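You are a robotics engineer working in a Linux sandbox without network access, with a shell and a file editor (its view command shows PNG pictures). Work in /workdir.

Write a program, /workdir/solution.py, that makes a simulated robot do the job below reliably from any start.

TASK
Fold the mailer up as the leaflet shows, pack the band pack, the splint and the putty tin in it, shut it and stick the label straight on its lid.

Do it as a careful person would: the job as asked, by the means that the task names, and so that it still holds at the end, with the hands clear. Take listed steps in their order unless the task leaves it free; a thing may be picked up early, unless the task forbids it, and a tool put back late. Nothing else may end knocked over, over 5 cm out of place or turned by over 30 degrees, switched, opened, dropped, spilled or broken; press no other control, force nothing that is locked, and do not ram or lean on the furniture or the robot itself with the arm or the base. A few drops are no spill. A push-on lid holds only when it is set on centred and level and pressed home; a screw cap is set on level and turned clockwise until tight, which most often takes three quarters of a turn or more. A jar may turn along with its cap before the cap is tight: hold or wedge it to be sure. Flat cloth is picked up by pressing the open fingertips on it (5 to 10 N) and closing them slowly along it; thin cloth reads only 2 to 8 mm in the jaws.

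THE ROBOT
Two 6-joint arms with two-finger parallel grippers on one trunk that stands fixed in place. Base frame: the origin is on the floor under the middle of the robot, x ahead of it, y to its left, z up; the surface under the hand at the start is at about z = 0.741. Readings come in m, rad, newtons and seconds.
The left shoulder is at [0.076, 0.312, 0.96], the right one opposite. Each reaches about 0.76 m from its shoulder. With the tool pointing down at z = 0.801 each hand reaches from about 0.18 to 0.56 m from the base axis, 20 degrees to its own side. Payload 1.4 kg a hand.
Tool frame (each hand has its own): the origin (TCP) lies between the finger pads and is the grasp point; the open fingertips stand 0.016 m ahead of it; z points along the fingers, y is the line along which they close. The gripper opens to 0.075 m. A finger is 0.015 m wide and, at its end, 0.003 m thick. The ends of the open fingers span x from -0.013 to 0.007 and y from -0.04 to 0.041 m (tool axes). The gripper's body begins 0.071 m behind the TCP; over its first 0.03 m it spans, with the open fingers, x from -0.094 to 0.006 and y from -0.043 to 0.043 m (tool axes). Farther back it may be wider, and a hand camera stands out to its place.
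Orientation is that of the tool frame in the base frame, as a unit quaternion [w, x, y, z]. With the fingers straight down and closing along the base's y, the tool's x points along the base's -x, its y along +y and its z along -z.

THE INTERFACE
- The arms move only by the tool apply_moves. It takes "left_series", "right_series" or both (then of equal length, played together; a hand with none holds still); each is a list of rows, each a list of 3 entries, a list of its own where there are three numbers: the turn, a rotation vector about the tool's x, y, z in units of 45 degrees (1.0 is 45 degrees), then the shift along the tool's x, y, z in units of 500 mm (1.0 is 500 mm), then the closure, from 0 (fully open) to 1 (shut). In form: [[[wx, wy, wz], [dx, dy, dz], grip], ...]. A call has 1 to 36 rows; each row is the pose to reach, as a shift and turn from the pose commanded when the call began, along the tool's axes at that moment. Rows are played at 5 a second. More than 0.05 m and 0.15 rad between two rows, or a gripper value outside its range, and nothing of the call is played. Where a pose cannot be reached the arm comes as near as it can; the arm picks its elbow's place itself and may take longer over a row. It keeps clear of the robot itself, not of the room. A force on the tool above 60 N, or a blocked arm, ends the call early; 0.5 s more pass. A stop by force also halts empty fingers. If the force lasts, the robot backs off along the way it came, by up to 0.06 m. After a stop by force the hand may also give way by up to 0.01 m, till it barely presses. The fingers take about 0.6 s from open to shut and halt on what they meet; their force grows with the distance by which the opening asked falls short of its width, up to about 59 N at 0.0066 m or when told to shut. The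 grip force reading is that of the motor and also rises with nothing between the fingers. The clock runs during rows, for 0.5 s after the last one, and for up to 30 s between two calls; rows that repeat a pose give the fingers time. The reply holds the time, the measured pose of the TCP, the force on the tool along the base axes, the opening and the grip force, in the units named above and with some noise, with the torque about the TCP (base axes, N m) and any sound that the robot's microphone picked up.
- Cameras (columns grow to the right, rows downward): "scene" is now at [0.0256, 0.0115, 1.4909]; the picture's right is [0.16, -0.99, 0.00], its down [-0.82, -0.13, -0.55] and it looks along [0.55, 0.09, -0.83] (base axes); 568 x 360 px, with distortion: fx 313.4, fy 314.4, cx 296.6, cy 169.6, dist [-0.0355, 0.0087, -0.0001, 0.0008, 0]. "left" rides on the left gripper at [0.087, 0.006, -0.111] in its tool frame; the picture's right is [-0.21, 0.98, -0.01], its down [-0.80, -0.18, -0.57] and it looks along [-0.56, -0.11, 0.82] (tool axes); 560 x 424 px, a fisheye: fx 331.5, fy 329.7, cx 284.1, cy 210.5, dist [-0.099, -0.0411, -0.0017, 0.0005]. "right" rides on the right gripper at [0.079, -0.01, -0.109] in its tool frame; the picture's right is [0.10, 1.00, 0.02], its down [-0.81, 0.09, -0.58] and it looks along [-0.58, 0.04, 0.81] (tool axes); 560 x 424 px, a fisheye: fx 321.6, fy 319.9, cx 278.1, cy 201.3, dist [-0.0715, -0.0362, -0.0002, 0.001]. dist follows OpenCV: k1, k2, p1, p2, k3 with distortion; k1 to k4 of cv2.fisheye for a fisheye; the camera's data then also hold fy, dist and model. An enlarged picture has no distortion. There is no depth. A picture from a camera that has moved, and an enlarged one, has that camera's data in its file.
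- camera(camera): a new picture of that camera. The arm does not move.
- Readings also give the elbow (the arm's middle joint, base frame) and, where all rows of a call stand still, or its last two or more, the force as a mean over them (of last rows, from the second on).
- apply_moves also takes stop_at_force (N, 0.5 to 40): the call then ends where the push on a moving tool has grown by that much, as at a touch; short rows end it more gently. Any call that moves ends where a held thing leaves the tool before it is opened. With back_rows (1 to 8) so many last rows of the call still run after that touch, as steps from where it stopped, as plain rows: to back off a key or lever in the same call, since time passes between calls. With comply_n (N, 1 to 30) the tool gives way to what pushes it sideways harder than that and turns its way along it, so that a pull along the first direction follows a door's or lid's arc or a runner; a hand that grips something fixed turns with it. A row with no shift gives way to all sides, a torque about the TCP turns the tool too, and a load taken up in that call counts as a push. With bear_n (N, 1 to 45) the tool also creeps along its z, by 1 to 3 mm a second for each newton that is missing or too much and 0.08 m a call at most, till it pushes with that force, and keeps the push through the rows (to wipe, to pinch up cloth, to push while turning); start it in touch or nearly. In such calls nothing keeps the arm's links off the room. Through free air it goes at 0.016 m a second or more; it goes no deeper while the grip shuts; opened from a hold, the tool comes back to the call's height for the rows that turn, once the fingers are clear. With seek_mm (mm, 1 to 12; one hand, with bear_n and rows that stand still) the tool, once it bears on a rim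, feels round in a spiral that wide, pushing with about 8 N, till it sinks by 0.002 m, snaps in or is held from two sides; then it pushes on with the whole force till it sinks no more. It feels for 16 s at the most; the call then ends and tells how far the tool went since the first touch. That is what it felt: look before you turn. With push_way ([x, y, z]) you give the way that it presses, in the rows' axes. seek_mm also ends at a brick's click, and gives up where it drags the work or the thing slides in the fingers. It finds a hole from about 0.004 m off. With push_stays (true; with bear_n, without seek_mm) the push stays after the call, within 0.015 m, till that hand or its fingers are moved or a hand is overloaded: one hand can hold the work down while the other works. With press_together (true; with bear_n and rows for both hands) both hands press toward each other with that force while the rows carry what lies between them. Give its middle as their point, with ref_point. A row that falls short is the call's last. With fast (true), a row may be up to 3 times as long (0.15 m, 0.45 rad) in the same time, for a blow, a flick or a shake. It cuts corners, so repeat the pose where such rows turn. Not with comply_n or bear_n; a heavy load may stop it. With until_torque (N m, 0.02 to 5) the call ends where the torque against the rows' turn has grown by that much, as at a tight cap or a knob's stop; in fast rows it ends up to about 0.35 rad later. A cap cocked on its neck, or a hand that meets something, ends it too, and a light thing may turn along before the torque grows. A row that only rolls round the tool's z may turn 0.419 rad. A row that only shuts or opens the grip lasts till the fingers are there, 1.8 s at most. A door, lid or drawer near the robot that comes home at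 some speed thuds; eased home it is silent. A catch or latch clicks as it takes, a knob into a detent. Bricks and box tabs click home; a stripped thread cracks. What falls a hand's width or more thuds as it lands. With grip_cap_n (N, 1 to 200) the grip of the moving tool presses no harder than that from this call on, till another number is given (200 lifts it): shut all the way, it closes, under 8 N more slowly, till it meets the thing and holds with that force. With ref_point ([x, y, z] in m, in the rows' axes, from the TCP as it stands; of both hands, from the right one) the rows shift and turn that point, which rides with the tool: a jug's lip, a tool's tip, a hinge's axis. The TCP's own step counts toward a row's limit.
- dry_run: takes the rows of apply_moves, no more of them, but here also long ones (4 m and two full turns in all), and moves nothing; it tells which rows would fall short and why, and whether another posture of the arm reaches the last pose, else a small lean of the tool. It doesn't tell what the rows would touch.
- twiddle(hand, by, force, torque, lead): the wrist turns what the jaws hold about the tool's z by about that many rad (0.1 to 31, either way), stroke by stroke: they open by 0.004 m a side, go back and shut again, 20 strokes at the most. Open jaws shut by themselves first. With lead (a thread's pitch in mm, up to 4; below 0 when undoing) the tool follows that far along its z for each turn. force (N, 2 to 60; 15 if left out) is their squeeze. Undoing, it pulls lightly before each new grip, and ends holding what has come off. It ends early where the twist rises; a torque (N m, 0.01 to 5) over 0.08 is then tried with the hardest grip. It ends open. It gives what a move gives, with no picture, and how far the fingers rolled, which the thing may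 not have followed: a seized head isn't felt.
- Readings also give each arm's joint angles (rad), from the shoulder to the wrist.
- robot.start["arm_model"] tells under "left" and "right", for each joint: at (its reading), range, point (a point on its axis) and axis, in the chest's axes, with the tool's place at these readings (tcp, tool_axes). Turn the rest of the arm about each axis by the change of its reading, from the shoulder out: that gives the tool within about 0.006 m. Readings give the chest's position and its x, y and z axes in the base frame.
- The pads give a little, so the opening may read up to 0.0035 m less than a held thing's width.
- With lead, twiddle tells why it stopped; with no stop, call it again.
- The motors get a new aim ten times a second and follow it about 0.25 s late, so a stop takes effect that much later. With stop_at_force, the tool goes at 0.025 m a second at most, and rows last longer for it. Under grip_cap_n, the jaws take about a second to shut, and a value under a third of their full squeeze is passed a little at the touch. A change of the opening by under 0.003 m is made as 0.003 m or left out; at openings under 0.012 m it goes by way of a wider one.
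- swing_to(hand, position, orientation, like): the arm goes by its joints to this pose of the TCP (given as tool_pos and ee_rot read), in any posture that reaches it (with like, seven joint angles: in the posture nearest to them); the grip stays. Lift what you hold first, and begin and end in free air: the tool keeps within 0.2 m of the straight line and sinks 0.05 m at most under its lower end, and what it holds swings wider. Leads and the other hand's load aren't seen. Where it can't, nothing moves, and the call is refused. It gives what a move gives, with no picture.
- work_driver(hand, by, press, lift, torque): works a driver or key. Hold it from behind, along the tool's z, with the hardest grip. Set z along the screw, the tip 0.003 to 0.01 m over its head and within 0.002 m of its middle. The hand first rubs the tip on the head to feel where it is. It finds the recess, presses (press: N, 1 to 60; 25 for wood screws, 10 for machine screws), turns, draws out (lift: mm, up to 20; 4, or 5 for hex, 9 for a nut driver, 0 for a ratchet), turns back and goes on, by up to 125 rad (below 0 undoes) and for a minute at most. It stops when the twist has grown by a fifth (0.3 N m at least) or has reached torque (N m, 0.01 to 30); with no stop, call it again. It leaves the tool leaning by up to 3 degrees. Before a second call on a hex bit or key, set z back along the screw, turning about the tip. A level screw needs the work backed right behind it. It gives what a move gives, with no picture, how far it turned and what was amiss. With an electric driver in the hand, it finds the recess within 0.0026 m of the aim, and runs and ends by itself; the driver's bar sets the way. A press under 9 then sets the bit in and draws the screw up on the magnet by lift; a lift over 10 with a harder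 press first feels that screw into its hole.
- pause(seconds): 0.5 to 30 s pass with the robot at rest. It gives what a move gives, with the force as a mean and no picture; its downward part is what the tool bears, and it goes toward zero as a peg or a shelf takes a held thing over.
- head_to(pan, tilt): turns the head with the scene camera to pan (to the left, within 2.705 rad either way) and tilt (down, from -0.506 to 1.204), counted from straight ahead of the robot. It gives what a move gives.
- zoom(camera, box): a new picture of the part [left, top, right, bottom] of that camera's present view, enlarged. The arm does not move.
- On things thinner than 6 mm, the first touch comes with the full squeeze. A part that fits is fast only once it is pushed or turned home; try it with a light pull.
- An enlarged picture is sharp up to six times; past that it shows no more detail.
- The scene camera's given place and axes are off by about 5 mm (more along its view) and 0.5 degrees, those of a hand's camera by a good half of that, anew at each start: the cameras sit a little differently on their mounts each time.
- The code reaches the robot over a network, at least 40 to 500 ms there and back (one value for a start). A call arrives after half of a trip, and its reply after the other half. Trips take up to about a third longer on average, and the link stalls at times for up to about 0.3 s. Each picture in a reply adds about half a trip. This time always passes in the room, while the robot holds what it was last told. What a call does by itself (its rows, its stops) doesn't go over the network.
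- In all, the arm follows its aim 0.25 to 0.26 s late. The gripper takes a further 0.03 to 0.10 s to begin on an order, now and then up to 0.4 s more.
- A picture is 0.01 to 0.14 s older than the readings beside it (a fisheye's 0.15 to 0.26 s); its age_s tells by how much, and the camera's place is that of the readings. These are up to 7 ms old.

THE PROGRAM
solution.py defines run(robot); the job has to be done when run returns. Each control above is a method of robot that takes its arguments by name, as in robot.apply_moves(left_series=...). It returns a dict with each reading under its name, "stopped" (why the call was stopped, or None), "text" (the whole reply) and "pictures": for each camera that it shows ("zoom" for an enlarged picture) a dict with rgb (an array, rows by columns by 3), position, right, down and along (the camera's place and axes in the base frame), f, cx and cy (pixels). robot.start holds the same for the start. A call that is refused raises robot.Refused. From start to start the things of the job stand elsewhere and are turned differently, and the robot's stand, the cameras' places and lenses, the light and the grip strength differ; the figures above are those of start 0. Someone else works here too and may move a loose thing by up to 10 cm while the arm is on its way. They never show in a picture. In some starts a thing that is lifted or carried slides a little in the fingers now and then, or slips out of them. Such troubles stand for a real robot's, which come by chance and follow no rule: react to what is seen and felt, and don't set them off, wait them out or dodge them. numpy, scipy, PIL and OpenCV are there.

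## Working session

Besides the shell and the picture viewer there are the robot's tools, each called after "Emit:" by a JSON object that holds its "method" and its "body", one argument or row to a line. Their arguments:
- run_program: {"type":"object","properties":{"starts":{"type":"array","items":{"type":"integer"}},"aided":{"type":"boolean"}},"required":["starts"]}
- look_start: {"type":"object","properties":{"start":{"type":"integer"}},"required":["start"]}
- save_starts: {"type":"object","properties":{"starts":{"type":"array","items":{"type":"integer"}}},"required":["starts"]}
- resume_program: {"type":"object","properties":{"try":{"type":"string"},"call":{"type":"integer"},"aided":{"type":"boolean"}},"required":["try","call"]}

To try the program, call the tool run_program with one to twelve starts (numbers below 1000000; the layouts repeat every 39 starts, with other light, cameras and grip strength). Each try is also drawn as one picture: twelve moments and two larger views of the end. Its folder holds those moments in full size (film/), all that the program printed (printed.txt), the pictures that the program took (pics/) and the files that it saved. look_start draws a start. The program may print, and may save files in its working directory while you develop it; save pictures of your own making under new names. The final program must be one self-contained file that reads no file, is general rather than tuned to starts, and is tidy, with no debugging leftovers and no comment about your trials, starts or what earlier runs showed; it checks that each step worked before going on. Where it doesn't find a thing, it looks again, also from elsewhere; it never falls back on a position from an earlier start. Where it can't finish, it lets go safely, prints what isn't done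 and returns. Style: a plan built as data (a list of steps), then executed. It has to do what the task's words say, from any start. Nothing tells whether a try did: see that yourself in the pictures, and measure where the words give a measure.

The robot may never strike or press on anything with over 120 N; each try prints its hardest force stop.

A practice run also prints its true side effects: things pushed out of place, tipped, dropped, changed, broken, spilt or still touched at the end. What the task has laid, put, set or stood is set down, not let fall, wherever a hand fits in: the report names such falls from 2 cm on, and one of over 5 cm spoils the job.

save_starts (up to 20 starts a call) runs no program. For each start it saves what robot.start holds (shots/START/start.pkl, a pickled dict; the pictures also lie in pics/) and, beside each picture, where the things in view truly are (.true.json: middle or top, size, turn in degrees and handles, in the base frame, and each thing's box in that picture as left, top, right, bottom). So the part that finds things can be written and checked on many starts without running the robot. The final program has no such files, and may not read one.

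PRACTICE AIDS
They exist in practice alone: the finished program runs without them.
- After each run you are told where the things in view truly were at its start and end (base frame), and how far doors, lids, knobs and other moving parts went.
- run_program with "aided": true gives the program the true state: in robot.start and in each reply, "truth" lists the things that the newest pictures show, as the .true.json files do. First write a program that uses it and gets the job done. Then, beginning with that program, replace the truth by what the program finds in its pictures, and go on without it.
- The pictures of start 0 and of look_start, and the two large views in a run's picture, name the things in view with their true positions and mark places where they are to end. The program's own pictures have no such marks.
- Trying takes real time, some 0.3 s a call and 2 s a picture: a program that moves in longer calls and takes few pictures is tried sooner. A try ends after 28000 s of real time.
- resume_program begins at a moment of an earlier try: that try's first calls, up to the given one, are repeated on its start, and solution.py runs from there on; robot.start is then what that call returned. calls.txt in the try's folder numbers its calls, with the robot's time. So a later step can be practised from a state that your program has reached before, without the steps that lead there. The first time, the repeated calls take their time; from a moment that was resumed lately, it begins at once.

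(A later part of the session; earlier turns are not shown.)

Emit:
{"method": "run_program", "body": {
  "starts": [25,0,12],
  "aided": true
}}

```text
start 25: the program ran to its end; ended at 105 s after 134 calls; force stops 0; side effects: none; picture: runs/005_start25/film.png
truly, at the start (base frame, m): mailer middle [0.447, 0.078, 0.742], turned -120.0 degrees; band pack middle [0.415, 0.291, 0.749], turned 13.0 degrees; mailer inside top [0.451, 0.076, 0.743], turned -120.0 degrees; splint middle [0.636, 0.293, 0.748], turned -41.0 degrees; putty tin middle [0.621, -0.255, 0.749], turned 63.0 degrees; label middle [0.739, -0.16, 0.815], turned -96.0 degrees; mailer left front ear middle [0.43, 0.234, 0.742], turned to -0.0 degrees (shut 90.0, open 0.0); mailer right inner wall middle [0.347, -0.099, 0.742], turned to 0.0 degrees (shut 90.0, open 0.0); mailer right wall top middle [0.364, -0.07, 0.742], turned to 0.0 degrees (shut 90.0, open 0.0)
truly, at the end (base frame, m): mailer middle [0.447, 0.078, 0.742], turned -120.0 degrees; band pack middle [0.415, 0.291, 0.749], turned 13.0 degrees; mailer inside top [0.451, 0.076, 0.743], turned -120.0 degrees; splint middle [0.636, 0.293, 0.748], turned -41.0 degrees; putty tin middle [0.621, -0.255, 0.749], turned 63.0 degrees; label middle [0.739, -0.16, 0.815], turned -96.0 degrees; mailer left front ear middle [0.43, 0.234, 0.742], turned to -0.0 degrees (shut 90.0, open 0.0); mailer left inner wall middle [0.548, 0.256, 0.742], turned to 0.0 degrees (shut 90.0, open 0.0)
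truly, parts that move: mailer left front ear turns from 90 (shut) to 0 (open) degrees: -0 at the start, -0 to -0 on the way, -0 at the end; mailer right inner wall turns from 90 (shut) to 0 (open) degrees: 0 at the start, 0 to 0 on the way, 0 at the end; mailer right wall top turns from 90 (shut) to 0 (open) degrees: 0 at the start, 0 to 0 on the way, 0 at the end; mailer left outer wall turns from 90 (shut) to 0 (open) degrees: 0 at the start, 0 to 0 on the way, 0 at the end; mailer left wall top turns from 90 (shut) to 0 (open) degrees: 0 at the start, 0 to 0 on the way, 0 at the end; mailer left inner wall turns from 90 (shut) to 0 (open) degrees: 0 at the start, 0 to 0 on the way, 0 at the end; mailer front wall turns from 90 (shut) to 0 (open) degrees: 0 at the start, 0 to 0 on the way, 0 at the end; mailer left back ear turns from 90 (shut) to 0 (open) degrees: 0 at the start, 0 to 0 on the way, 0 at the end
007 -0.001  0.001 -0.004 -0.003] [0.0023 0.0077] [0.0003 0.0006]
left 3 [-0.002  0.011 -0.001 -0.002 -0.002  0.005] [0.0044 0.009 ] [0.0003 0.0029]
left 4 [ 0.002  0.007 -0.004 -0.002  0.007 -0.004] [0.0017 0.0084] [0.0008 0.002 ]
left 5 [ 0.002 -0.008  0.005 -0.001 -0.006  0.   ] [0.0022 0.0086] [0.0008 0.0028]
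left 6 [-0.001 -0.003 -0.004 -0.     0.001 -0.   ] [0.0019 0.0077] [0.0003 0.0009]
left 7 [ 0.001  0.009 -0.004  0.003 -0.002 -0.004] [0.0027 0.0124] [0.0003 0.0021]
left 8 [-0.003  0.007 -0.002 -0.003  0.007  0.004] [0.0029 0.0106] [0.0004 0.0018]
left 9 [ 0.003 -0.005 -0.002  0.005 -0.004  0.   ] [0.0025 0.0069] [0.0004 0.0014]
left 10 [ 0.001 -0.005  0.001 -0.     0.001 -0.003] [0.0018 0.0059] [0.0001 0.001 ]
left 11 [ 0.     0.007 -0.001 -0.001  0.004 -0.001] [0.0023 0.0084] [0.0007 0.0027]
left 12 [-0.    -0.001 -0.009  0.004  0.005 -0.002] [0.0021 0.0104] [0.0001 0.0022]
left 13 [-0.     0.007 -0.001 -0.002 -0.003 -0.007] [0.0027 0.0068] [0.0003 0.0036]
left 14 [-0.002  0.008 -0.003  0.001 -0.005  0.001] [0.0026 0.0068] [0.0003 0.0032]
left 15 [ 0.003 -0.009  0.009 -0.003  0.004  0.001] [0.0014 0.0068] [0.0005 0.0014]
right 0 [-0.001 -0.006 -0.    -0.002 -0.007 -0.005] [0.0027 0.0123] [0.0004 0.0036]
right 1 [-0.    -0.005  0.004 -0.    -0.007  0.   ] [0.002  0.0064] [0.0005 0.0018]
right 2 [-0.002  0.004  0.006 -0.001  0.004 -0.001] [0.0051 0.0106] [0.0003 0.0021]
right 3 [-0.002 -0.002 -0.003  0.004 -0.004  0.003] [0.0017 0.0076] [0.0005 0.0026]
right 4 [-0.    -0.001 -0.007  0.007 -0.001  0.005] [0.0022 0.0068] [0.0003 0.0025]
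right 5 [-0.006  0.006 -0.009  0.001  0.004 -0.001] [0.0036 0.0072] [0.0004 0.0017]
right 6 [-0.002 -0.012  0.011 -0.009 -0.005 -0.003] [0.002  0.0088] [0.0009 0.004 ]
right 7 [-0.001 -0.006  0.006  0.    -0.002  0.001] [0.0018 0.0034] [0.0004 0.0005]
right 8 [-0.001  0.009 -0.005 -0.     0.007  0.004] [0.004  0.0096] [0.0008 0.0025]
right 9 [ 0.002  0.007  0.001 -0.003 -0.004  0.004] [0.0038 0.0072] [0.0001 0.0012]
right 10 [-0.001 -0.004  0.    -0.     0.005 -0.002] [0.0012 0.0064] [0.0005 0.0016]
right 11 [-0.003  0.001  0.001 -0.003 -0.002  0.005] [0.0011 0.0052] [0.0004 0.0031]
right 12 [ 0.002 -0.007 -0.004 -0.003 -0.006  0.002] [0.0041 0.0153] [0.0005 0.0019]
right 13 [-0.006 -0.008  0.006 -0.007  0.003  0.006] [0.0038 0.0134] [0.0005 0.0024]
right 14 [-0.002 -0.002 -0.002 -0.001  0.007 -0.002] [0.0025 0.0093] [0.0006 0.001 ]
right 15 [-0.001  0.01  -0.008  0.002 -0.006  0.001] [0.0032 0.0078] [0.0007 0.0009]

start 0: the program ran to its end; ended at 91 s after 134 calls; force stops 0; side effects: none; picture: runs/005_start0/film.png
truly, at the start (base frame, m): mailer middle [0.407, -0.007, 0.742], turned -87.0 degrees; band pack middle [0.591, 0.289, 0.75], turned 86.0 degrees; mailer inside top [0.411, -0.006, 0.744], turned -87.0 degrees; splint middle [0.506, 0.372, 0.75], turned -136.0 degrees; putty tin middle [0.495, -0.28, 0.751], turned 84.0 degrees; label middle [0.784, -0.195, 0.816], turned -46.0 degrees; mailer right front ear middle [0.322, -0.139, 0.742], turned to -0.0 degrees (shut 90.0, open 0.0); mailer front wall middle [0.314, -0.011, 0.742], turned to 0.0 degrees (shut 90.0, open 0.0); mailer right outer wall middle [0.414, -0.141, 0.742], turned to 0.0 degrees (shut 90.0, open 0.0); mailer right wall top middle [0.416, -0.176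, 0.742], turned to 0.0 degrees (shut 90.0, open 0.0); mailer right inner wall middle [0.418, -0.21, 0.742], turned to 0.0 degrees (shut 90.0, open 0.0); mailer right back ear middle [0.505, -0.129, 0.742], turned to 0.0 degrees (shut 90.0, open 0.0); mailer back wall middle [0.5, -0.002, 0.742], turned to -0.0 degrees (shut 90.0, open 0.0); mailer left front ear middle [0.309, 0.116, 0.742], turned to -0.0 degrees (shut 90.0, open 0.0); mailer left outer wall middle [0.4, 0.128, 0.742], turned to 0.0 degrees (shut 90.0, open 0.0); mailer right lid wing middle [0.598, -0.112, 0.742], turned to 0.0 degrees (shut 90.0, open 0.0)
truly, at the end (base frame, m): mailer middle [0.407, -0.007, 0.742], turned -87.0 degrees; band pack middle [0.591, 0.289, 0.75], turned 86.0 degrees; mailer inside top [0.411, -0.006, 0.744], turned -87.0 degrees; splint middle [0.506, 0.372, 0.75], turned -136.0 degrees; putty tin middle [0.495, -0.28, 0.751], turned 84.0 degrees; label middle [0.784, -0.195, 0.816], turned -46.0 degrees; mailer left inner wall middle [0.396, 0.197, 0.742], turned to 0.0 degrees (shut 90.0, open 0.0); mailer right inner wall middle [0.418, -0.21, 0.742], turned to 0.0 degrees (shut 90.0, open 0.0); mailer left wall top middle [0.398, 0.163, 0.742], turned to 0.0 degrees (shut 90.0, open 0.0); mailer right wall top middle [0.416, -0.176, 0.742], turned to 0.0 degrees (shut 90.0, open 0.0); mailer right front ear middle [0.322, -0.139, 0.742], turned to -0.0 degrees (shut 90.0, open 0.0); mailer left front ear middle [0.309, 0.116, 0.742], turned to -0.0 degrees (shut 90.0, open 0.0); mailer left outer wall middle [0.4, 0.128, 0.742], turned to 0.0 degrees (shut 90.0, open 0.0); mailer right outer wall middle [0.414, -0.141, 0.742], turned to 0.0 degrees (shut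 90.0, open 0.0)
truly, parts that move: mailer right front ear turns from 90 (shut) to 0 (open) degrees: -0 at the start, -0 to -0 on the way, -0 at the end; mailer front wall turns from 90 (shut) to 0 (open) degrees: 0 at the start, 0 to 0 on the way, 0 at the end; mailer right outer wall turns from 90 (shut) to 0 (open) degrees: 0 at the start, 0 to 0 on the way, 0 at the end; mailer right wall top turns from 90 (shut) to 0 (open) degrees: 0 at the start, 0 to 0 on the way, 0 at the end; mailer right inner wall turns from 90 (shut) to 0 (open) degrees: 0 at the start, 0 to 0 on the way, 0 at the end; mailer right back ear turns from 90 (shut) to 0 (open) degrees: 0 at the start, 0 to 0 on the way, 0 at the end; mailer back wall turns from 90 (shut) to 0 (open) degrees: -0 at the start, -0 to -0 on the way, -0 at the end; mailer left front ear turns from 90 (shut) to 0 (open) degrees: -0 at the start, -0 to -0 on the way, -0 at the end
007 -0.002  0.003  0.004  0.002] [0.0027 0.0088] [0.0003 0.0018]
left 3 [-0.003  0.008 -0.001  0.002  0.002 -0.001] [0.004  0.0092] [0.0007 0.0015]
left 4 [-0.004  0.009 -0.006  0.003 -0.007  0.003] [0.0027 0.0098] [0.     0.0002]
left 5 [ 0.003  0.006 -0.002 -0.     0.004 -0.002] [0.0024 0.0063] [0.0006 0.0004]
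left 6 [-0.006  0.    -0.005 -0.004 -0.008 -0.007] [0.0029 0.0088] [0.0002 0.0008]
left 7 [ 0.002 -0.007  0.009 -0.003 -0.002 -0.   ] [0.0017 0.0038] [0.0003 0.0009]
left 8 [-0.003  0.011 -0.011  0.004  0.009  0.007] [0.0031 0.0148] [0.0001 0.0023]
left 9 [-0.     0.006 -0.007  0.001 -0.004 -0.   ] [0.0018 0.0044] [0.0003 0.0005]
left 10 [ 0.    -0.005 -0.002  0.003  0.003 -0.005] [0.0025 0.0057] [0.0004 0.0019]
left 11 [ 0.003  0.009 -0.002  0.002  0.005 -0.004] [0.004  0.0109] [0.0004 0.0009]
left 12 [-0.002  0.008 -0.002  0.002 -0.001  0.003] [0.0033 0.0084] [0.0004 0.0013]
left 13 [-0.002 -0.004  0.002 -0.001  0.003 -0.005] [0.0021 0.0044] [0.0003 0.0008]
left 14 [ 0.001  0.006 -0.002  0.001  0.001 -0.001] [0.002  0.0066] [0.0001 0.0024]
left 15 [ 0.    -0.006  0.003 -0.    -0.005 -0.   ] [0.0023 0.0067] [0.0005 0.0016]
right 0 [ 0.001  0.001 -0.007  0.006 -0.002 -0.001] [0.0012 0.0031] [0.0004 0.0005]
right 1 [ 0.001 -0.005  0.003 -0.002 -0.004  0.005] [0.0016 0.0051] [0.0005 0.0041]
right 2 [-0.004  0.005 -0.007  0.008 -0.    -0.005] [0.0018 0.0058] [0.0002 0.0019]
right 3 [-0.001 -0.008  0.007 -0.006 -0.003  0.002] [0.0015 0.0077] [0.0003 0.0024]
right 4 [-0.002  0.009 -0.006  0.001 -0.008 -0.001] [0.0017 0.0073] [0.0001 0.0015]
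right 5 [-0.005 -0.005  0.002  0.003 -0.005  0.004] [0.0016 0.0089] [0.0003 0.0017]
right 6 [-0.003 -0.004  0.003 -0.005  0.005 -0.004] [0.0021 0.0074] [0.0005 0.0011]
right 7 [ 0.001 -0.009  0.004  0.002 -0.003  0.002] [0.0026 0.0039] [0.0008 0.0022]
right 8 [ 0.     0.006  0.    -0.006  0.002 -0.001] [0.003  0.0028] [0.0005 0.0018]
right 9 [ 0.002  0.009 -0.007  0.007  0.003 -0.   ] [0.0016 0.0116] [0.0005 0.0029]
right 10 [-0.002 -0.007  0.005 -0.001 -0.001  0.002] [0.0016 0.0058] [0.0005 0.0017]
right 11 [ 0.002  0.006 -0.002 -0.003  0.001  0.005] [0.0022 0.0038] [0.0003 0.0006]
right 12 [ 0.002 -0.004  0.001 -0.001  0.005  0.004] [0.0017 0.0066] [0.0006 0.0017]
right 13 [-0.002  0.008 -0.003  0.006 -0.004 -0.003] [0.0029 0.0109] [0.0003 0.0022]
right 14 [ 0.001 -0.003 -0.008  0.008  0.002  0.002] [0.0033 0.0021] [0.0004 0.001 ]
right 15 [ 0.001 -0.008  0.008 -0.011 -0.004  0.001] [0.0018 0.0086] [0.0005 0.0029]

start 12: the program ran to its end; ended at 120 s after 134 calls; force stops 0; side effects: none; picture: runs/005_start12/film.png
truly, at the start (base frame, m): mailer middle [0.45, 0.119, 0.736], turned -84.0 degrees; band pack middle [0.473, -0.23, 0.743], turned -16.0 degrees; mailer inside top [0.454, 0.119, 0.737], turned -84.0 degrees; splint middle [0.573, 0.466, 0.744], turned 74.0 degrees; putty tin middle [0.482, 0.424, 0.743], turned 27.0 degrees; label middle [0.66, -0.149, 0.809], turned -109.0 degrees; mailer right front ear middle [0.372, -0.017, 0.736], turned to -0.0 degrees (shut 90.0, open 0.0); mailer right wall top middle [0.468, -0.05, 0.736], turned to 0.0 degrees (shut 90.0, open 0.0); mailer right inner wall middle [0.472, -0.084, 0.736], turned to 0.0 degrees (shut 90.0, open 0.0); mailer right outer wall middle [0.464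, -0.015, 0.736], turned to 0.0 degrees (shut 90.0, open 0.0); mailer front wall middle [0.358, 0.109, 0.736], turned to 0.0 degrees (shut 90.0, open 0.0); mailer right back ear middle [0.555, 0.002, 0.736], turned to 0.0 degrees (shut 90.0, open 0.0); mailer back wall middle [0.543, 0.129, 0.736], turned to -0.0 degrees (shut 90.0, open 0.0); mailer left front ear middle [0.346, 0.236, 0.736], turned to -0.0 degrees (shut 90.0, open 0.0); mailer left inner wall middle [0.429, 0.322, 0.736], turned to 0.0 degrees (shut 90.0, open 0.0); mailer right lid wing middle [0.647, 0.024, 0.736], turned to 0.0 degrees (shut 90.0, open 0.0)
truly, at the end (base frame, m): mailer middle [0.45, 0.119, 0.736], turned -84.0 degrees; band pack middle [0.473, -0.23, 0.743], turned -16.0 degrees; mailer inside top [0.454, 0.119, 0.737], turned -84.0 degrees; splint middle [0.573, 0.466, 0.744], turned 74.0 degrees; putty tin middle [0.482, 0.424, 0.743], turned 27.0 degrees; label middle [0.66, -0.149, 0.809], turned -109.0 degrees; mailer left inner wall middle [0.429, 0.322, 0.736], turned to 0.0 degrees (shut 90.0, open 0.0); mailer left front ear middle [0.346, 0.236, 0.736], turned to -0.0 degrees (shut 90.0, open 0.0); mailer left wall top middle [0.432, 0.288, 0.736], turned to 0.0 degrees (shut 90.0, open 0.0); mailer left outer wall middle [0.436, 0.253, 0.736], turned to 0.0 degrees (shut 90.0, open 0.0); mailer left back ear middle [0.528, 0.255, 0.736], turned to 0.0 degrees (shut 90.0, open 0.0)
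truly, parts that move: mailer right front ear turns from 90 (shut) to 0 (open) degrees: -0 at the start, -0 to -0 on the way, -0 at the end; mailer right wall top turns from 90 (shut) to 0 (open) degrees: 0 at the start, 0 to 0 on the way, 0 at the end; mailer right inner wall turns from 90 (shut) to 0 (open) degrees: 0 at the start, 0 to 0 on the way, 0 at the end; mailer right outer wall turns from 90 (shut) to 0 (open) degrees: 0 at the start, 0 to 0 on the way, 0 at the end; mailer front wall turns from 90 (shut) to 0 (open) degrees: 0 at the start, 0 to 0 on the way, 0 at the end; mailer right back ear turns from 90 (shut) to 0 (open) degrees: 0 at the start, 0 to 0 on the way, 0 at the end; mailer back wall turns from 90 (shut) to 0 (open) degrees: -0 at the start, -0 to -0 on the way, -0 at the end; mailer left front ear turns from 90 (shut) to 0 (open) degrees: -0 at the start, -0 to -0 on the way, -0 at the end
008 -0.002  0.002 -0.007 -0.007] [0.0032 0.0107] [0.0001 0.0014]
left 3 [-0.003  0.005  0.004 -0.006 -0.007  0.001] [0.0033 0.0074] [0.0005 0.0003]
left 4 [-0.002 -0.011  0.008 -0.006  0.003  0.002] [0.0034 0.0114] [0.0002 0.0015]
left 5 [ 0.    -0.004 -0.006  0.     0.002 -0.004] [0.0033 0.0146] [0.0005 0.0019]
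left 6 [-0.     0.004 -0.    -0.002 -0.003 -0.001] [0.0014 0.0018] [0.0003 0.0022]
left 7 [-0.     0.01  -0.005  0.002  0.007  0.005] [0.0021 0.0106] [0.0005 0.0008]
left 8 [ 0.002 -0.007 -0.002  0.008 -0.007  0.002] [0.0024 0.0074] [0.0004 0.001 ]
left 9 [ 0.002 -0.003  0.001  0.001  0.006 -0.002] [0.0013 0.008 ] [0.0006 0.0022]
left 10 [ 0.001  0.009 -0.004  0.001  0.003  0.001] [0.0025 0.0063] [0.0003 0.0021]
left 11 [-0.001 -0.009  0.009 -0.014  0.002  0.   ] [0.0019 0.0139] [0.0005 0.0004]
left 12 [-0.002  0.008 -0.003  0.001 -0.002  0.001] [0.0026 0.0081] [0.0001 0.002 ]
left 13 [ 0.003 -0.008  0.006 -0.005  0.008 -0.001] [0.0017 0.0117] [0.0002 0.0015]
left 14 [-0.001  0.007 -0.002 -0.002  0.005 -0.002] [0.0023 0.0065] [0.0001 0.0018]
left 15 [ 0.    -0.001 -0.007  0.008  0.     0.006] [0.0014 0.0083] [0.0004 0.0029]
right 0 [ 0.001 -0.003  0.     0.002 -0.004 -0.004] [0.0018 0.0065] [0.0006 0.0023]
right 1 [ 0.002 -0.004  0.001 -0.001 -0.002  0.002] [0.002  0.0051] [0.0002 0.0009]
right 2 [ 0.001  0.    -0.013  0.012 -0.004  0.005] [0.0031 0.0077] [0.0004 0.0024]
right 3 [-0.005  0.005 -0.005 -0.003  0.003 -0.002] [0.0029 0.006 ] [0.0006 0.0005]
right 4 [-0.001 -0.012  0.009 -0.004  0.    -0.004] [0.0036 0.0077] [0.0004 0.0007]
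right 5 [ 0.001  0.007  0.001  0.002 -0.005  0.004] [0.0052 0.0127] [0.0006 0.0009]
right 6 [ 0.    -0.006  0.    -0.001  0.003 -0.004] [0.0024 0.0104] [0.0004 0.0015]
right 7 [-0.002 -0.002 -0.005  0.003 -0.002  0.005] [0.0018 0.0078] [0.0003 0.0016]
right 8 [ 0.003 -0.008 -0.001 -0.002 -0.005 -0.002] [0.0039 0.0108] [0.0003 0.0006]
right 9 [-0.002 -0.002 -0.006  0.003  0.005 -0.002] [0.0025 0.009 ] [0.0003 0.0016]
right 10 [ 0.001  0.009  0.    -0.003 -0.001  0.003] [0.0041 0.0065] [0.0004 0.0008]
right 11 [-0.002 -0.005  0.004 -0.006 -0.004  0.002] [0.0018 0.0095] [0.0004 0.0012]
right 12 [-0.001  0.012 -0.011  0.001  0.007 -0.003] [0.0035 0.0062] [0.0005 0.002 ]
right 13 [ 0.001 -0.005  0.001  0.001  0.001 -0.004] [0.0018 0.0053] [0.0006 0.0011]
right 14 [ 0.001  0.008 -0.009  0.003  0.008 -0.002] [0.003  0.0071] [0.0005 0.0024]
right 15 [ 0.001 -0.005  0.    -0.001 -0.003  0.005] [0.0023 0.007 ] [0.0002 0.0014]
```

```bash
cd /workdir; ls runs; ls runs/005*
```

```text
003_start25
004_start25
005_start0
005_start12
005_start25
runs/005_start0:
calls.txt
film
film.png
log.pkl
pics
printed.txt
solution.py

runs/005_start12:
calls.txt
film
film.png
log.pkl
pics
printed.txt
solution.py

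runs/005_start25:
calls.txt
film
film.png
log.pkl
pics
printed.txt
solution.py
```

```bash
cd /workdir; cat > tools/v1.py <<'E'
import sys,pickle; sys.path[:0]=['src','tools']
from core import *; from mont import mont
L=pickle.load(open('runs/005_start12/log.pkl','rb'))
ims=[]
for l in L[1:]:
    z=dict(l['zoom']);z['rgb']=cv2.imdecode(z['rgb'],1);v=View(z);im=(255*(v.rgb[...,::-1]/255.)**0.6).astype('u1')
    T=read_pose(l['r'],l['hand'])
    for p in [(0.007,0.04,0.016),(-0.013,0.04,0.016),(0.007,-0.04,0.016),(-0.013,-0.04,0.016),(0,0,0)]:
        u=v.project(apply(T,p));cv2.circle(im,(int(u[0]),int(u[1])),2,(0,0,255),-1)
    ims.append(im)
mont([ims[i] for i in (0,2,3,5,8,11,16,18,20,23,26,29)],'tmp/m.jpg',3)
E
python3 tools/v1.py
```

```text
(no output)
```

View /workdir/tmp/m.jpg

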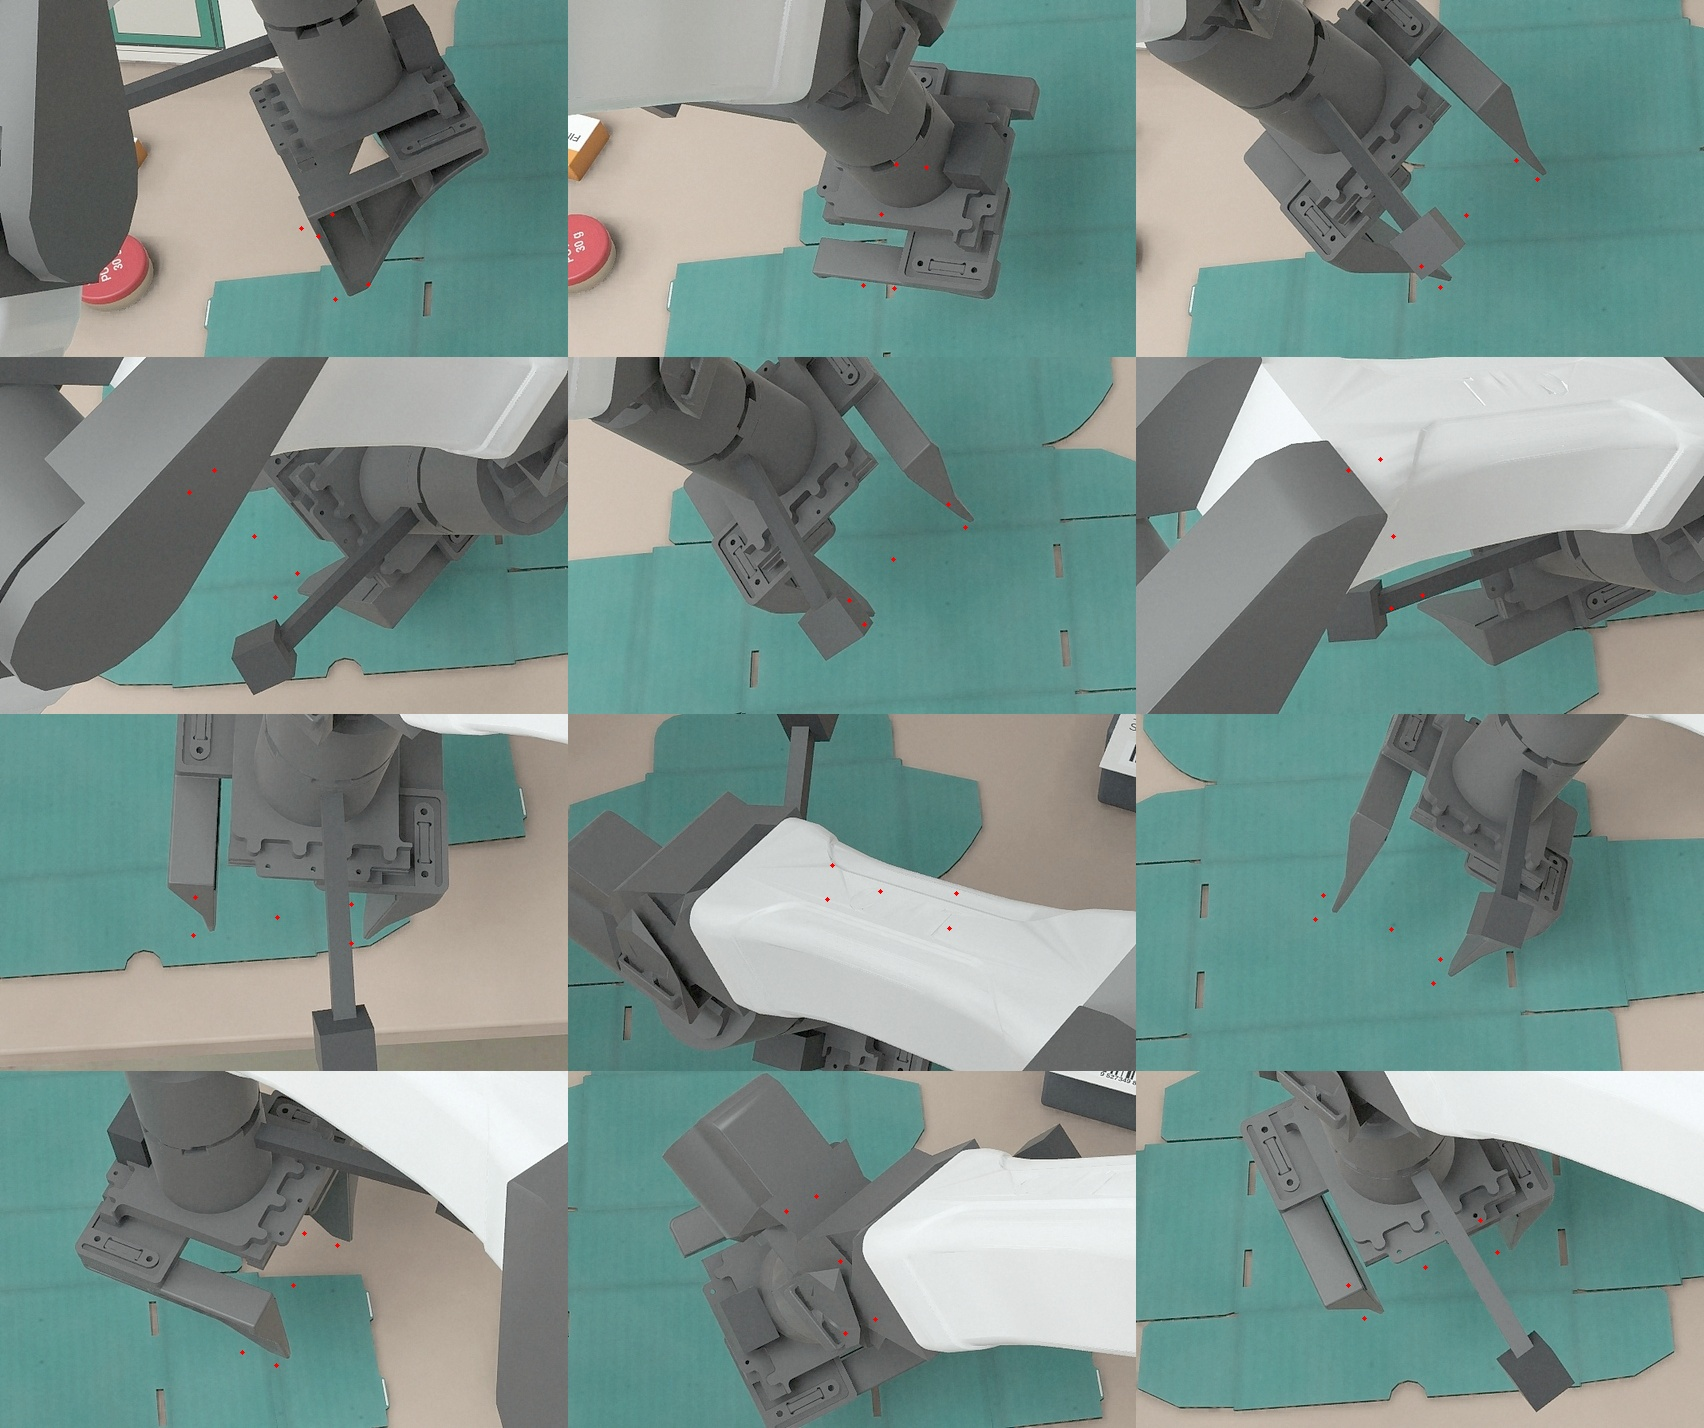

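```bash
cd /workdir; cat > src/blank.py <<'E'

# ---------------------------------------------------------------- the mailer
# Its frame: origin under the middle of its floor, x to its right, y toward its lid, z up.

CARD = 3 * MM


def _both_sides(half):
    return half + [(-x, y) for x, y in reversed(half) if x]


def _panels():
    """name: (parent, point on the crease, axis that folds it up, outline), for the flat blank in mm."""
    ear = [(100, 65), (153.5, 65), (157, 68.5), (157, 106), (132.5, 119.5), (100, 122)]
    panels = {
        "floor": (None, (0, 0), (1, 0), _both_sides([(103.2, -61.5), (103.2, 61.5)])),
        "front": ("floor", (0, -61.5), (-1, 0),
                  _both_sides([(0, -114), (7.5, -117), (10.5, -124.5), (100, -124.5), (100, -61.5)])),
        "back": ("floor", (0, 61.5), (1, 0), _both_sides([(100, 61.5), (100, 124.5)])),
        "lid": ("back", (0, 124.5), (1, 0), _both_sides([(92.2, 124.5), (92.2, 244)])),
        "tuck": ("lid", (0, 244), (1, 0),
                 _both_sides([(87.3, 244), (87.3, 278), (84.5, 289), (76.5, 297), (65.5, 300)])),
    }
    side = {
        "front ear": ("front", 100, [(x, -y) for x, y in reversed(ear)]),
        "back ear": ("back", 100, ear),
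        "outer": ("floor", 103.2, [(103.2, -61.5), (166.4, -62.3), (166.4, 62.3), (103.2, 61.5)]),
        "top": ("outer", 166.4, [(166.4, -58), (173.1, -58), (173.1, 58), (166.4, 58)]),
        "inner": ("top", 173.1, [(173.1, -58), (233.7, -55.5), (233.7, 55.5), (173.1, 58)]),
        "wing": ("lid", 92.2, [(92.2, 126.5), (99, 127), (110, 131.5), (128, 148), (145.7, 176.5),
                               (145.7, 217.5), (92.2, 236.5)]),
    }
    for hand, s in (("left", -1), ("right", 1)):
        for name, (parent, crease, outline) in side.items():
            panels[f"{hand} {name}"] = (f"{hand} {parent}" if parent in side else parent, (s * crease, 0),
                                        (0, -s), [(s * x, y) for x, y in outline[::s]])
    return {name: (parent, np.array([*point, 1.5]) * MM, np.array([*axis, 0.0]),
                   np.array([(x, y, 1.5) for x, y in outline]) * MM)
            for name, (parent, point, axis, outline) in panels.items()}


PANELS = _panels()


def folded(angles):
    """For each panel, the motion that takes it from the flat blank to where these creases put it."""
    places = {None: np.eye(4)}
    for name, (parent, point, axis, _) in PANELS.items():
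        angle = angles.get(name, 0.0)
        places[name] = places[parent] @ about(point, axis * angle) if angle else places[parent]
    return places

E
cat > tools/cal1.py <<'E'
import sys,pickle; sys.path[:0]=['src','tools']
from core import *; from mont import mont
exec(open('src/blank.py').read())
from scipy.optimize import least_squares
np.set_printoptions(precision=1,suppress=True,linewidth=170)
pts=[];nrm=[]
polys=[(p[3][:,:2]*1000).astype('f4') for p in PANELS.values()]
for n,(par,pt,ax,o) in PANELS.items():
    for a,b in zip(o,np.roll(o,-1,0)):
        L=np.linalg.norm(b-a);k=int(L/0.006)
        for i in range(k):
            p=a+(b-a)*(i+.5)/k;nn=cross(unit(b-a),EZ)
            if any(cv2.pointPolygonTest(q,tuple((p+nn*d)[:2]*1000),False)>=0 for q in polys for d in (0.002,0.005,0.01)): continue
            if abs(p[0])>0.233 and 0.018<abs(p[1])<0.046: continue
            pts.append(p+[0,0,0.0015]);nrm.append(nn)
pts=np.array(pts);nrm=np.array(nrm)
def teal(rgb):
    f=cv2.GaussianBlur(rgb.astype('f4'),(0,0),0.7)+6
    return np.log((f[...,1]+f[...,2])/2/f[...,0]),f.mean(2)
def fit(v,M,draw=None):
    t,g=teal(v.rgb);hi=np.percentile(t,93);lo=np.percentile(t,20);th=(hi+lo)/2
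    tab=np.percentile(g[t<lo+0.05],60)
    P=apply(M,pts);Pn=apply(M,pts+nrm*0.002);T=v.pose.copy()
    for rng in [40,40,30,20,12,8,5,4,4]:
        u=v.project(P,T);n=v.project(Pn,T)-u;n/=np.linalg.norm(n,axis=1)[:,None]+1e-9
        s=np.arange(-rng-2,rng+2.1,0.5);px=u[:,None]+n[:,None]*s[:,None]
        prof=np.clip((sample(t,px)-lo)/(hi-lo),-.1,1.1);gp=sample(g,px)
        d=prof[:,:-8]-prof[:,8:];ok=(prof[:,:-8]>0.55)&(prof[:,8:]<0.3)&(gp[:,8:]>0.6*tab)
        red=sample(cv2.GaussianBlur(v.rgb[...,0].astype('f4'),(0,0),0.7),px);gr=red[:,5:-3]-red[:,3:-5]
        sc=np.where(ok,gr,0)*np.exp(-0.5*(s[4:-4]/rng)**2);k=sc.argmax(1);good=(sc.max(1)>0)&v.inside(u,3)
        kk=np.clip(k[:,None]+np.arange(-2,3),0,gr.shape[1]-1);w=np.maximum(np.take_along_axis(gr,kk,1),1e-3)**2
        off=(s[4:-4][kk]*w).sum(1)/w.sum(1)
        tgt=(u+n*off[:,None])[good];ng=n[good];Pg=P[good]
        def place(x): return v.pose@pose(rot(x[:3]),x[3:])
        f=lambda x:np.concatenate([((v.project(Pg,place(x))-tgt)*ng).sum(1)/(rng/6),x[:3]/0.05,x[3:]/0.01])
        D=inverse(v.pose)@T
        res=least_squares(f,np.r_[rotvec(D[:3,:3]),D[:3,3]],loss='cauchy');T=place(res.x)
    e=res.fun[:-6]*rng/6
    if draw is not None:
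        im=v.rgb[...,::-1].copy()
        for p in v.project(P,T): cv2.circle(im,(int(round(p[0])),int(round(p[1]))),1,(0,0,255),-1)
        draw.append(im)
    return T,(Pg[abs(e)<1.5],tgt[abs(e)<1.5],ng[abs(e)<1.5]),np.median(abs(e))
if __name__=='__main__':
  out={}
  for st in [25,0,12]:
    L=pickle.load(open(f'runs/005_start{st}/log.pkl','rb'))
    x,y,a=np.load('tmp/poses.npy')[st];m=[t for t in L[1]['r']['truth'] if t['name']=='mailer'][0]
    z=(m['centre'][2]+sum(m['foot_top_z']))/3-0.0015
    M=pose(rot(EZ*a),[x,y,z]);ims=[]
    for l in L:
        d=dict(l['pic'] if l['hand'] else l['zoom']);d['rgb']=cv2.imdecode(d['rgb'],1);v=View(d)
        T,obs,e=fit(v,M,ims)
        if l['hand']:
            R=read_pose(l['r'],l['hand']);Tt=T@inverse(v.pose)@R
            print(st,l['hand'],len(obs[0]),'%.2f'%e,'dp',(Tt[:3,3]-R[:3,3])*1000,'rot base',rotvec(Tt[:3,:3]@R[:3,:3].T)/DEG,'tool',rotvec(R[:3,:3].T@Tt[:3,:3])/DEG)
            v.rgb=None
            out.setdefault((st,l['hand']),[]).append((l['r'],l['cmd'],v,obs,T,e))
        else: print('scene',(T[:3,3]-v.pose[:3,3])*1000,rotvec(T[:3,:3]@v.pose[:3,:3].T)/DEG,e)
    mont(ims[:20],f'tmp/c{st}.jpg',5,0.65)
  pickle.dump(out,open('tmp/cal.pkl','wb'))
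E
python3 tools/cal1.py | awk 'NR<=34 || NR%6==0'
```

```text
scene [-5.3  0.  -3.5] [-0.1 -0.1 -0.4] 0.14990181650957088
25 left 137 0.42 dp [ 3.3 -4.  -1.6] rot base [ 0. -3.  5.] tool [-2.7 -3.  -4.2]
25 left 131 0.19 dp [-1.4 -3.6  4. ] rot base [-2.7 -3.   5.1] tool [ 4.2 -0.7 -4.9]
25 left 142 0.38 dp [-4.2 -2.1  7.8] rot base [-4.1 -2.8  4.6] tool [-4.  -2.6 -4.8]
25 left 155 0.12 dp [-2.6  0.6  8.5] rot base [-2.6 -2.   4.2] tool [ 3.9 -1.2 -3.5]
25 left 173 0.40 dp [-7.6  1.1 16.1] rot base [-5.6 -2.2  3.1] tool [-4.2  0.  -5.3]
25 left 126 0.13 dp [-0.6 -0.8  5.2] rot base [-2.3 -2.8  5.3] tool [ 3.9  1.8 -4.8]
25 left 124 0.26 dp [-8.1 -6.6 -8.7] rot base [-5.5 -5.4  4.3] tool [ 2.  -2.6 -8.2]
25 left 148 0.13 dp [-1.2 -2.8  2.8] rot base [-2.  -2.1  4.7] tool [ 1.4 -3.9 -3.7]
25 left 195 0.32 dp [-3.6 -8.2  4.6] rot base [-3.4 -1.8  4.7] tool [ 2.9 -2.9 -4.4]
25 left 160 0.09 dp [-2.7  1.4  9.8] rot base [-3.1 -1.6  4.3] tool [ 3.9 -1.5 -3.6]
25 left 159 0.18 dp [-3.5 -3.5  1.7] rot base [-2.5 -3.1  5.4] tool [-1.9 -4.  -5. ]
25 left 148 0.12 dp [-0.8 -3.   5.8] rot base [-2.8 -3.1  5.3] tool [ 3.7  2.2 -5.2]
25 left 142 0.11 dp [-10.6  -6.8  -6.5] rot base [-6.2 -4.1  4.3] tool [ 1.  -3.1 -7.9]
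25 left 146 0.08 dp [-5.6 -3.6  6.9] rot base [-4.2 -2.8  4.7] tool [-4.3  0.3 -5.4]
25 left 138 0.11 dp [-4.8 -1.  11.5] rot base [-3.4 -1.4  4. ] tool [ 3.9  0.8 -3.7]
25 left 137 0.32 dp [-2.3 -4.1 -0.7] rot base [-2.5 -3.6  5.4] tool [ 0.3 -4.5 -5.3]
25 right 151 0.29 dp [ 4.9 -0.4  1.5] rot base [1.  0.5 0.5] tool [-1.   0.5 -0.3]
25 right 139 0.21 dp [-4.1  7.2 -1.8] rot base [ 1.4 -0.4  0.5] tool [ 0.6 -1.4 -0.3]
25 right 113 0.08 dp [-0.7 -8.2 -1.9] rot base [ 0.4 -0.3  0.6] tool [-0.2  0.5 -0.6]
25 right 108 0.30 dp [ 3.8 -4.2 -1.7] rot base [ 0.7 -0.3 -0. ] tool [-0.7  0.1 -0. ]
25 right 96 0.22 dp [ 0.2  4.1 -5.5] rot base [0.8 0.3 0.3] tool [-0.3 -0.9 -0.1]
25 right 152 0.33 dp [-0.1  5.2  3.1] rot base [ 1.3 -0.2  0.2] tool [ 0.4 -1.3 -0.2]
25 right 119 0.20 dp [ 5.5 -2.4 -2. ] rot base [ 1.  -0.5 -0. ] tool [-1.  -0.1 -0.2]
25 right 136 0.34 dp [ 1.5 -4.6 -1.7] rot base [0.6 0.1 0.1] tool [-0.2  0.6 -0.1]
25 right 94 0.32 dp [ 4.3 -4.9 -2.2] rot base [ 0.9 -0.9  0.2] tool [-1.  -0.5 -0.8]
25 right 130 0.22 dp [-8.1  5.3  2.8] rot base [ 0.8 -0.5  0.7] tool [ 0.8 -0.5 -0.7]
25 right 127 0.09 dp [ 4.3  0.4 -0.4] rot base [ 1.  -0.9  0.2] tool [-0.8 -0.9 -0.7]
25 right 119 0.27 dp [ 1.8  5.2 -3.9] rot base [ 1.9 -0.7  0.2] tool [-0.2 -2.   0. ]
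25 right 149 0.25 dp [ 1.5  4.5 -3.5] rot base [0.4 0.8 0.6] tool [-0.9 -0.4 -0.4]
25 right 116 0.12 dp [-0.6  4.2 -2.2] rot base [ 1.3 -0.2  0.2] tool [ 0.5 -1.2 -0.2]
25 right 114 0.36 dp [ 5.8  2.2 -1.2] rot base [ 0.8 -2.2 -0.5] tool [ 0.2 -2.1 -1. ]
25 right 115 0.20 dp [-6.8  4.8 -1.6] rot base [ 1.  -0.3  1. ] tool [ 0.8 -1.1 -0.4]
scene [7.  3.5 0.2] [0.3 0.5 0.4] 0.23191627263391987
0 left 159 0.23 dp [2.9 6.1 2.9] rot base [-1.1  0.3  1.8] tool [ 0.8 -1.4 -1.5]
0 left 155 0.40 dp [-1.5  8.3  4.5] rot base [-0.6  1.4  1.2] tool [ 0.9  0.7 -1.5]
0 left 138 0.14 dp [-1.2  5.4  3.6] rot base [-0.8  0.9  1.5] tool [ 1.3  0.2 -1.4]
0 right 147 0.13 dp [-2.1 -1.2 -1.8] rot base [-1.1 -1.5 -1.6] tool [ 0.3 -2.   1.3]
0 right 196 0.18 dp [ 1.  -0.6  0.7] rot base [-1.6 -1.  -1.4] tool [1.1 1.7 1.1]
0 right 140 0.11 dp [-2.   1.2 -1.1] rot base [-1.  -1.9 -1.5] tool [-1.5 -1.5  1.5]
12 left 135 0.13 dp [-2.3 -1.4  0.5] rot base [ 1.  -2.7 -0.3] tool [ 2.3 -1.6  0.6]
12 left 151 0.08 dp [-1.4 -1.2  1.7] rot base [ 0.8 -2.7 -0.2] tool [ 2.5 -1.3  0.2]
12 right 178 0.22 dp [ 3.1 -2.  -1. ] rot base [-0.9  0.5 -0.7] tool [0.9 0.4 0.7]
12 right 154 0.34 dp [ 3.  -1.2 -0. ] rot base [-1.2  0.9 -0.9] tool [1.  0.6 1.3]
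12 right 153 0.27 dp [-3.  -0.1 -0.3] rot base [-0.3  0.4 -1.1] tool [-0.3  0.3  1.1]
```

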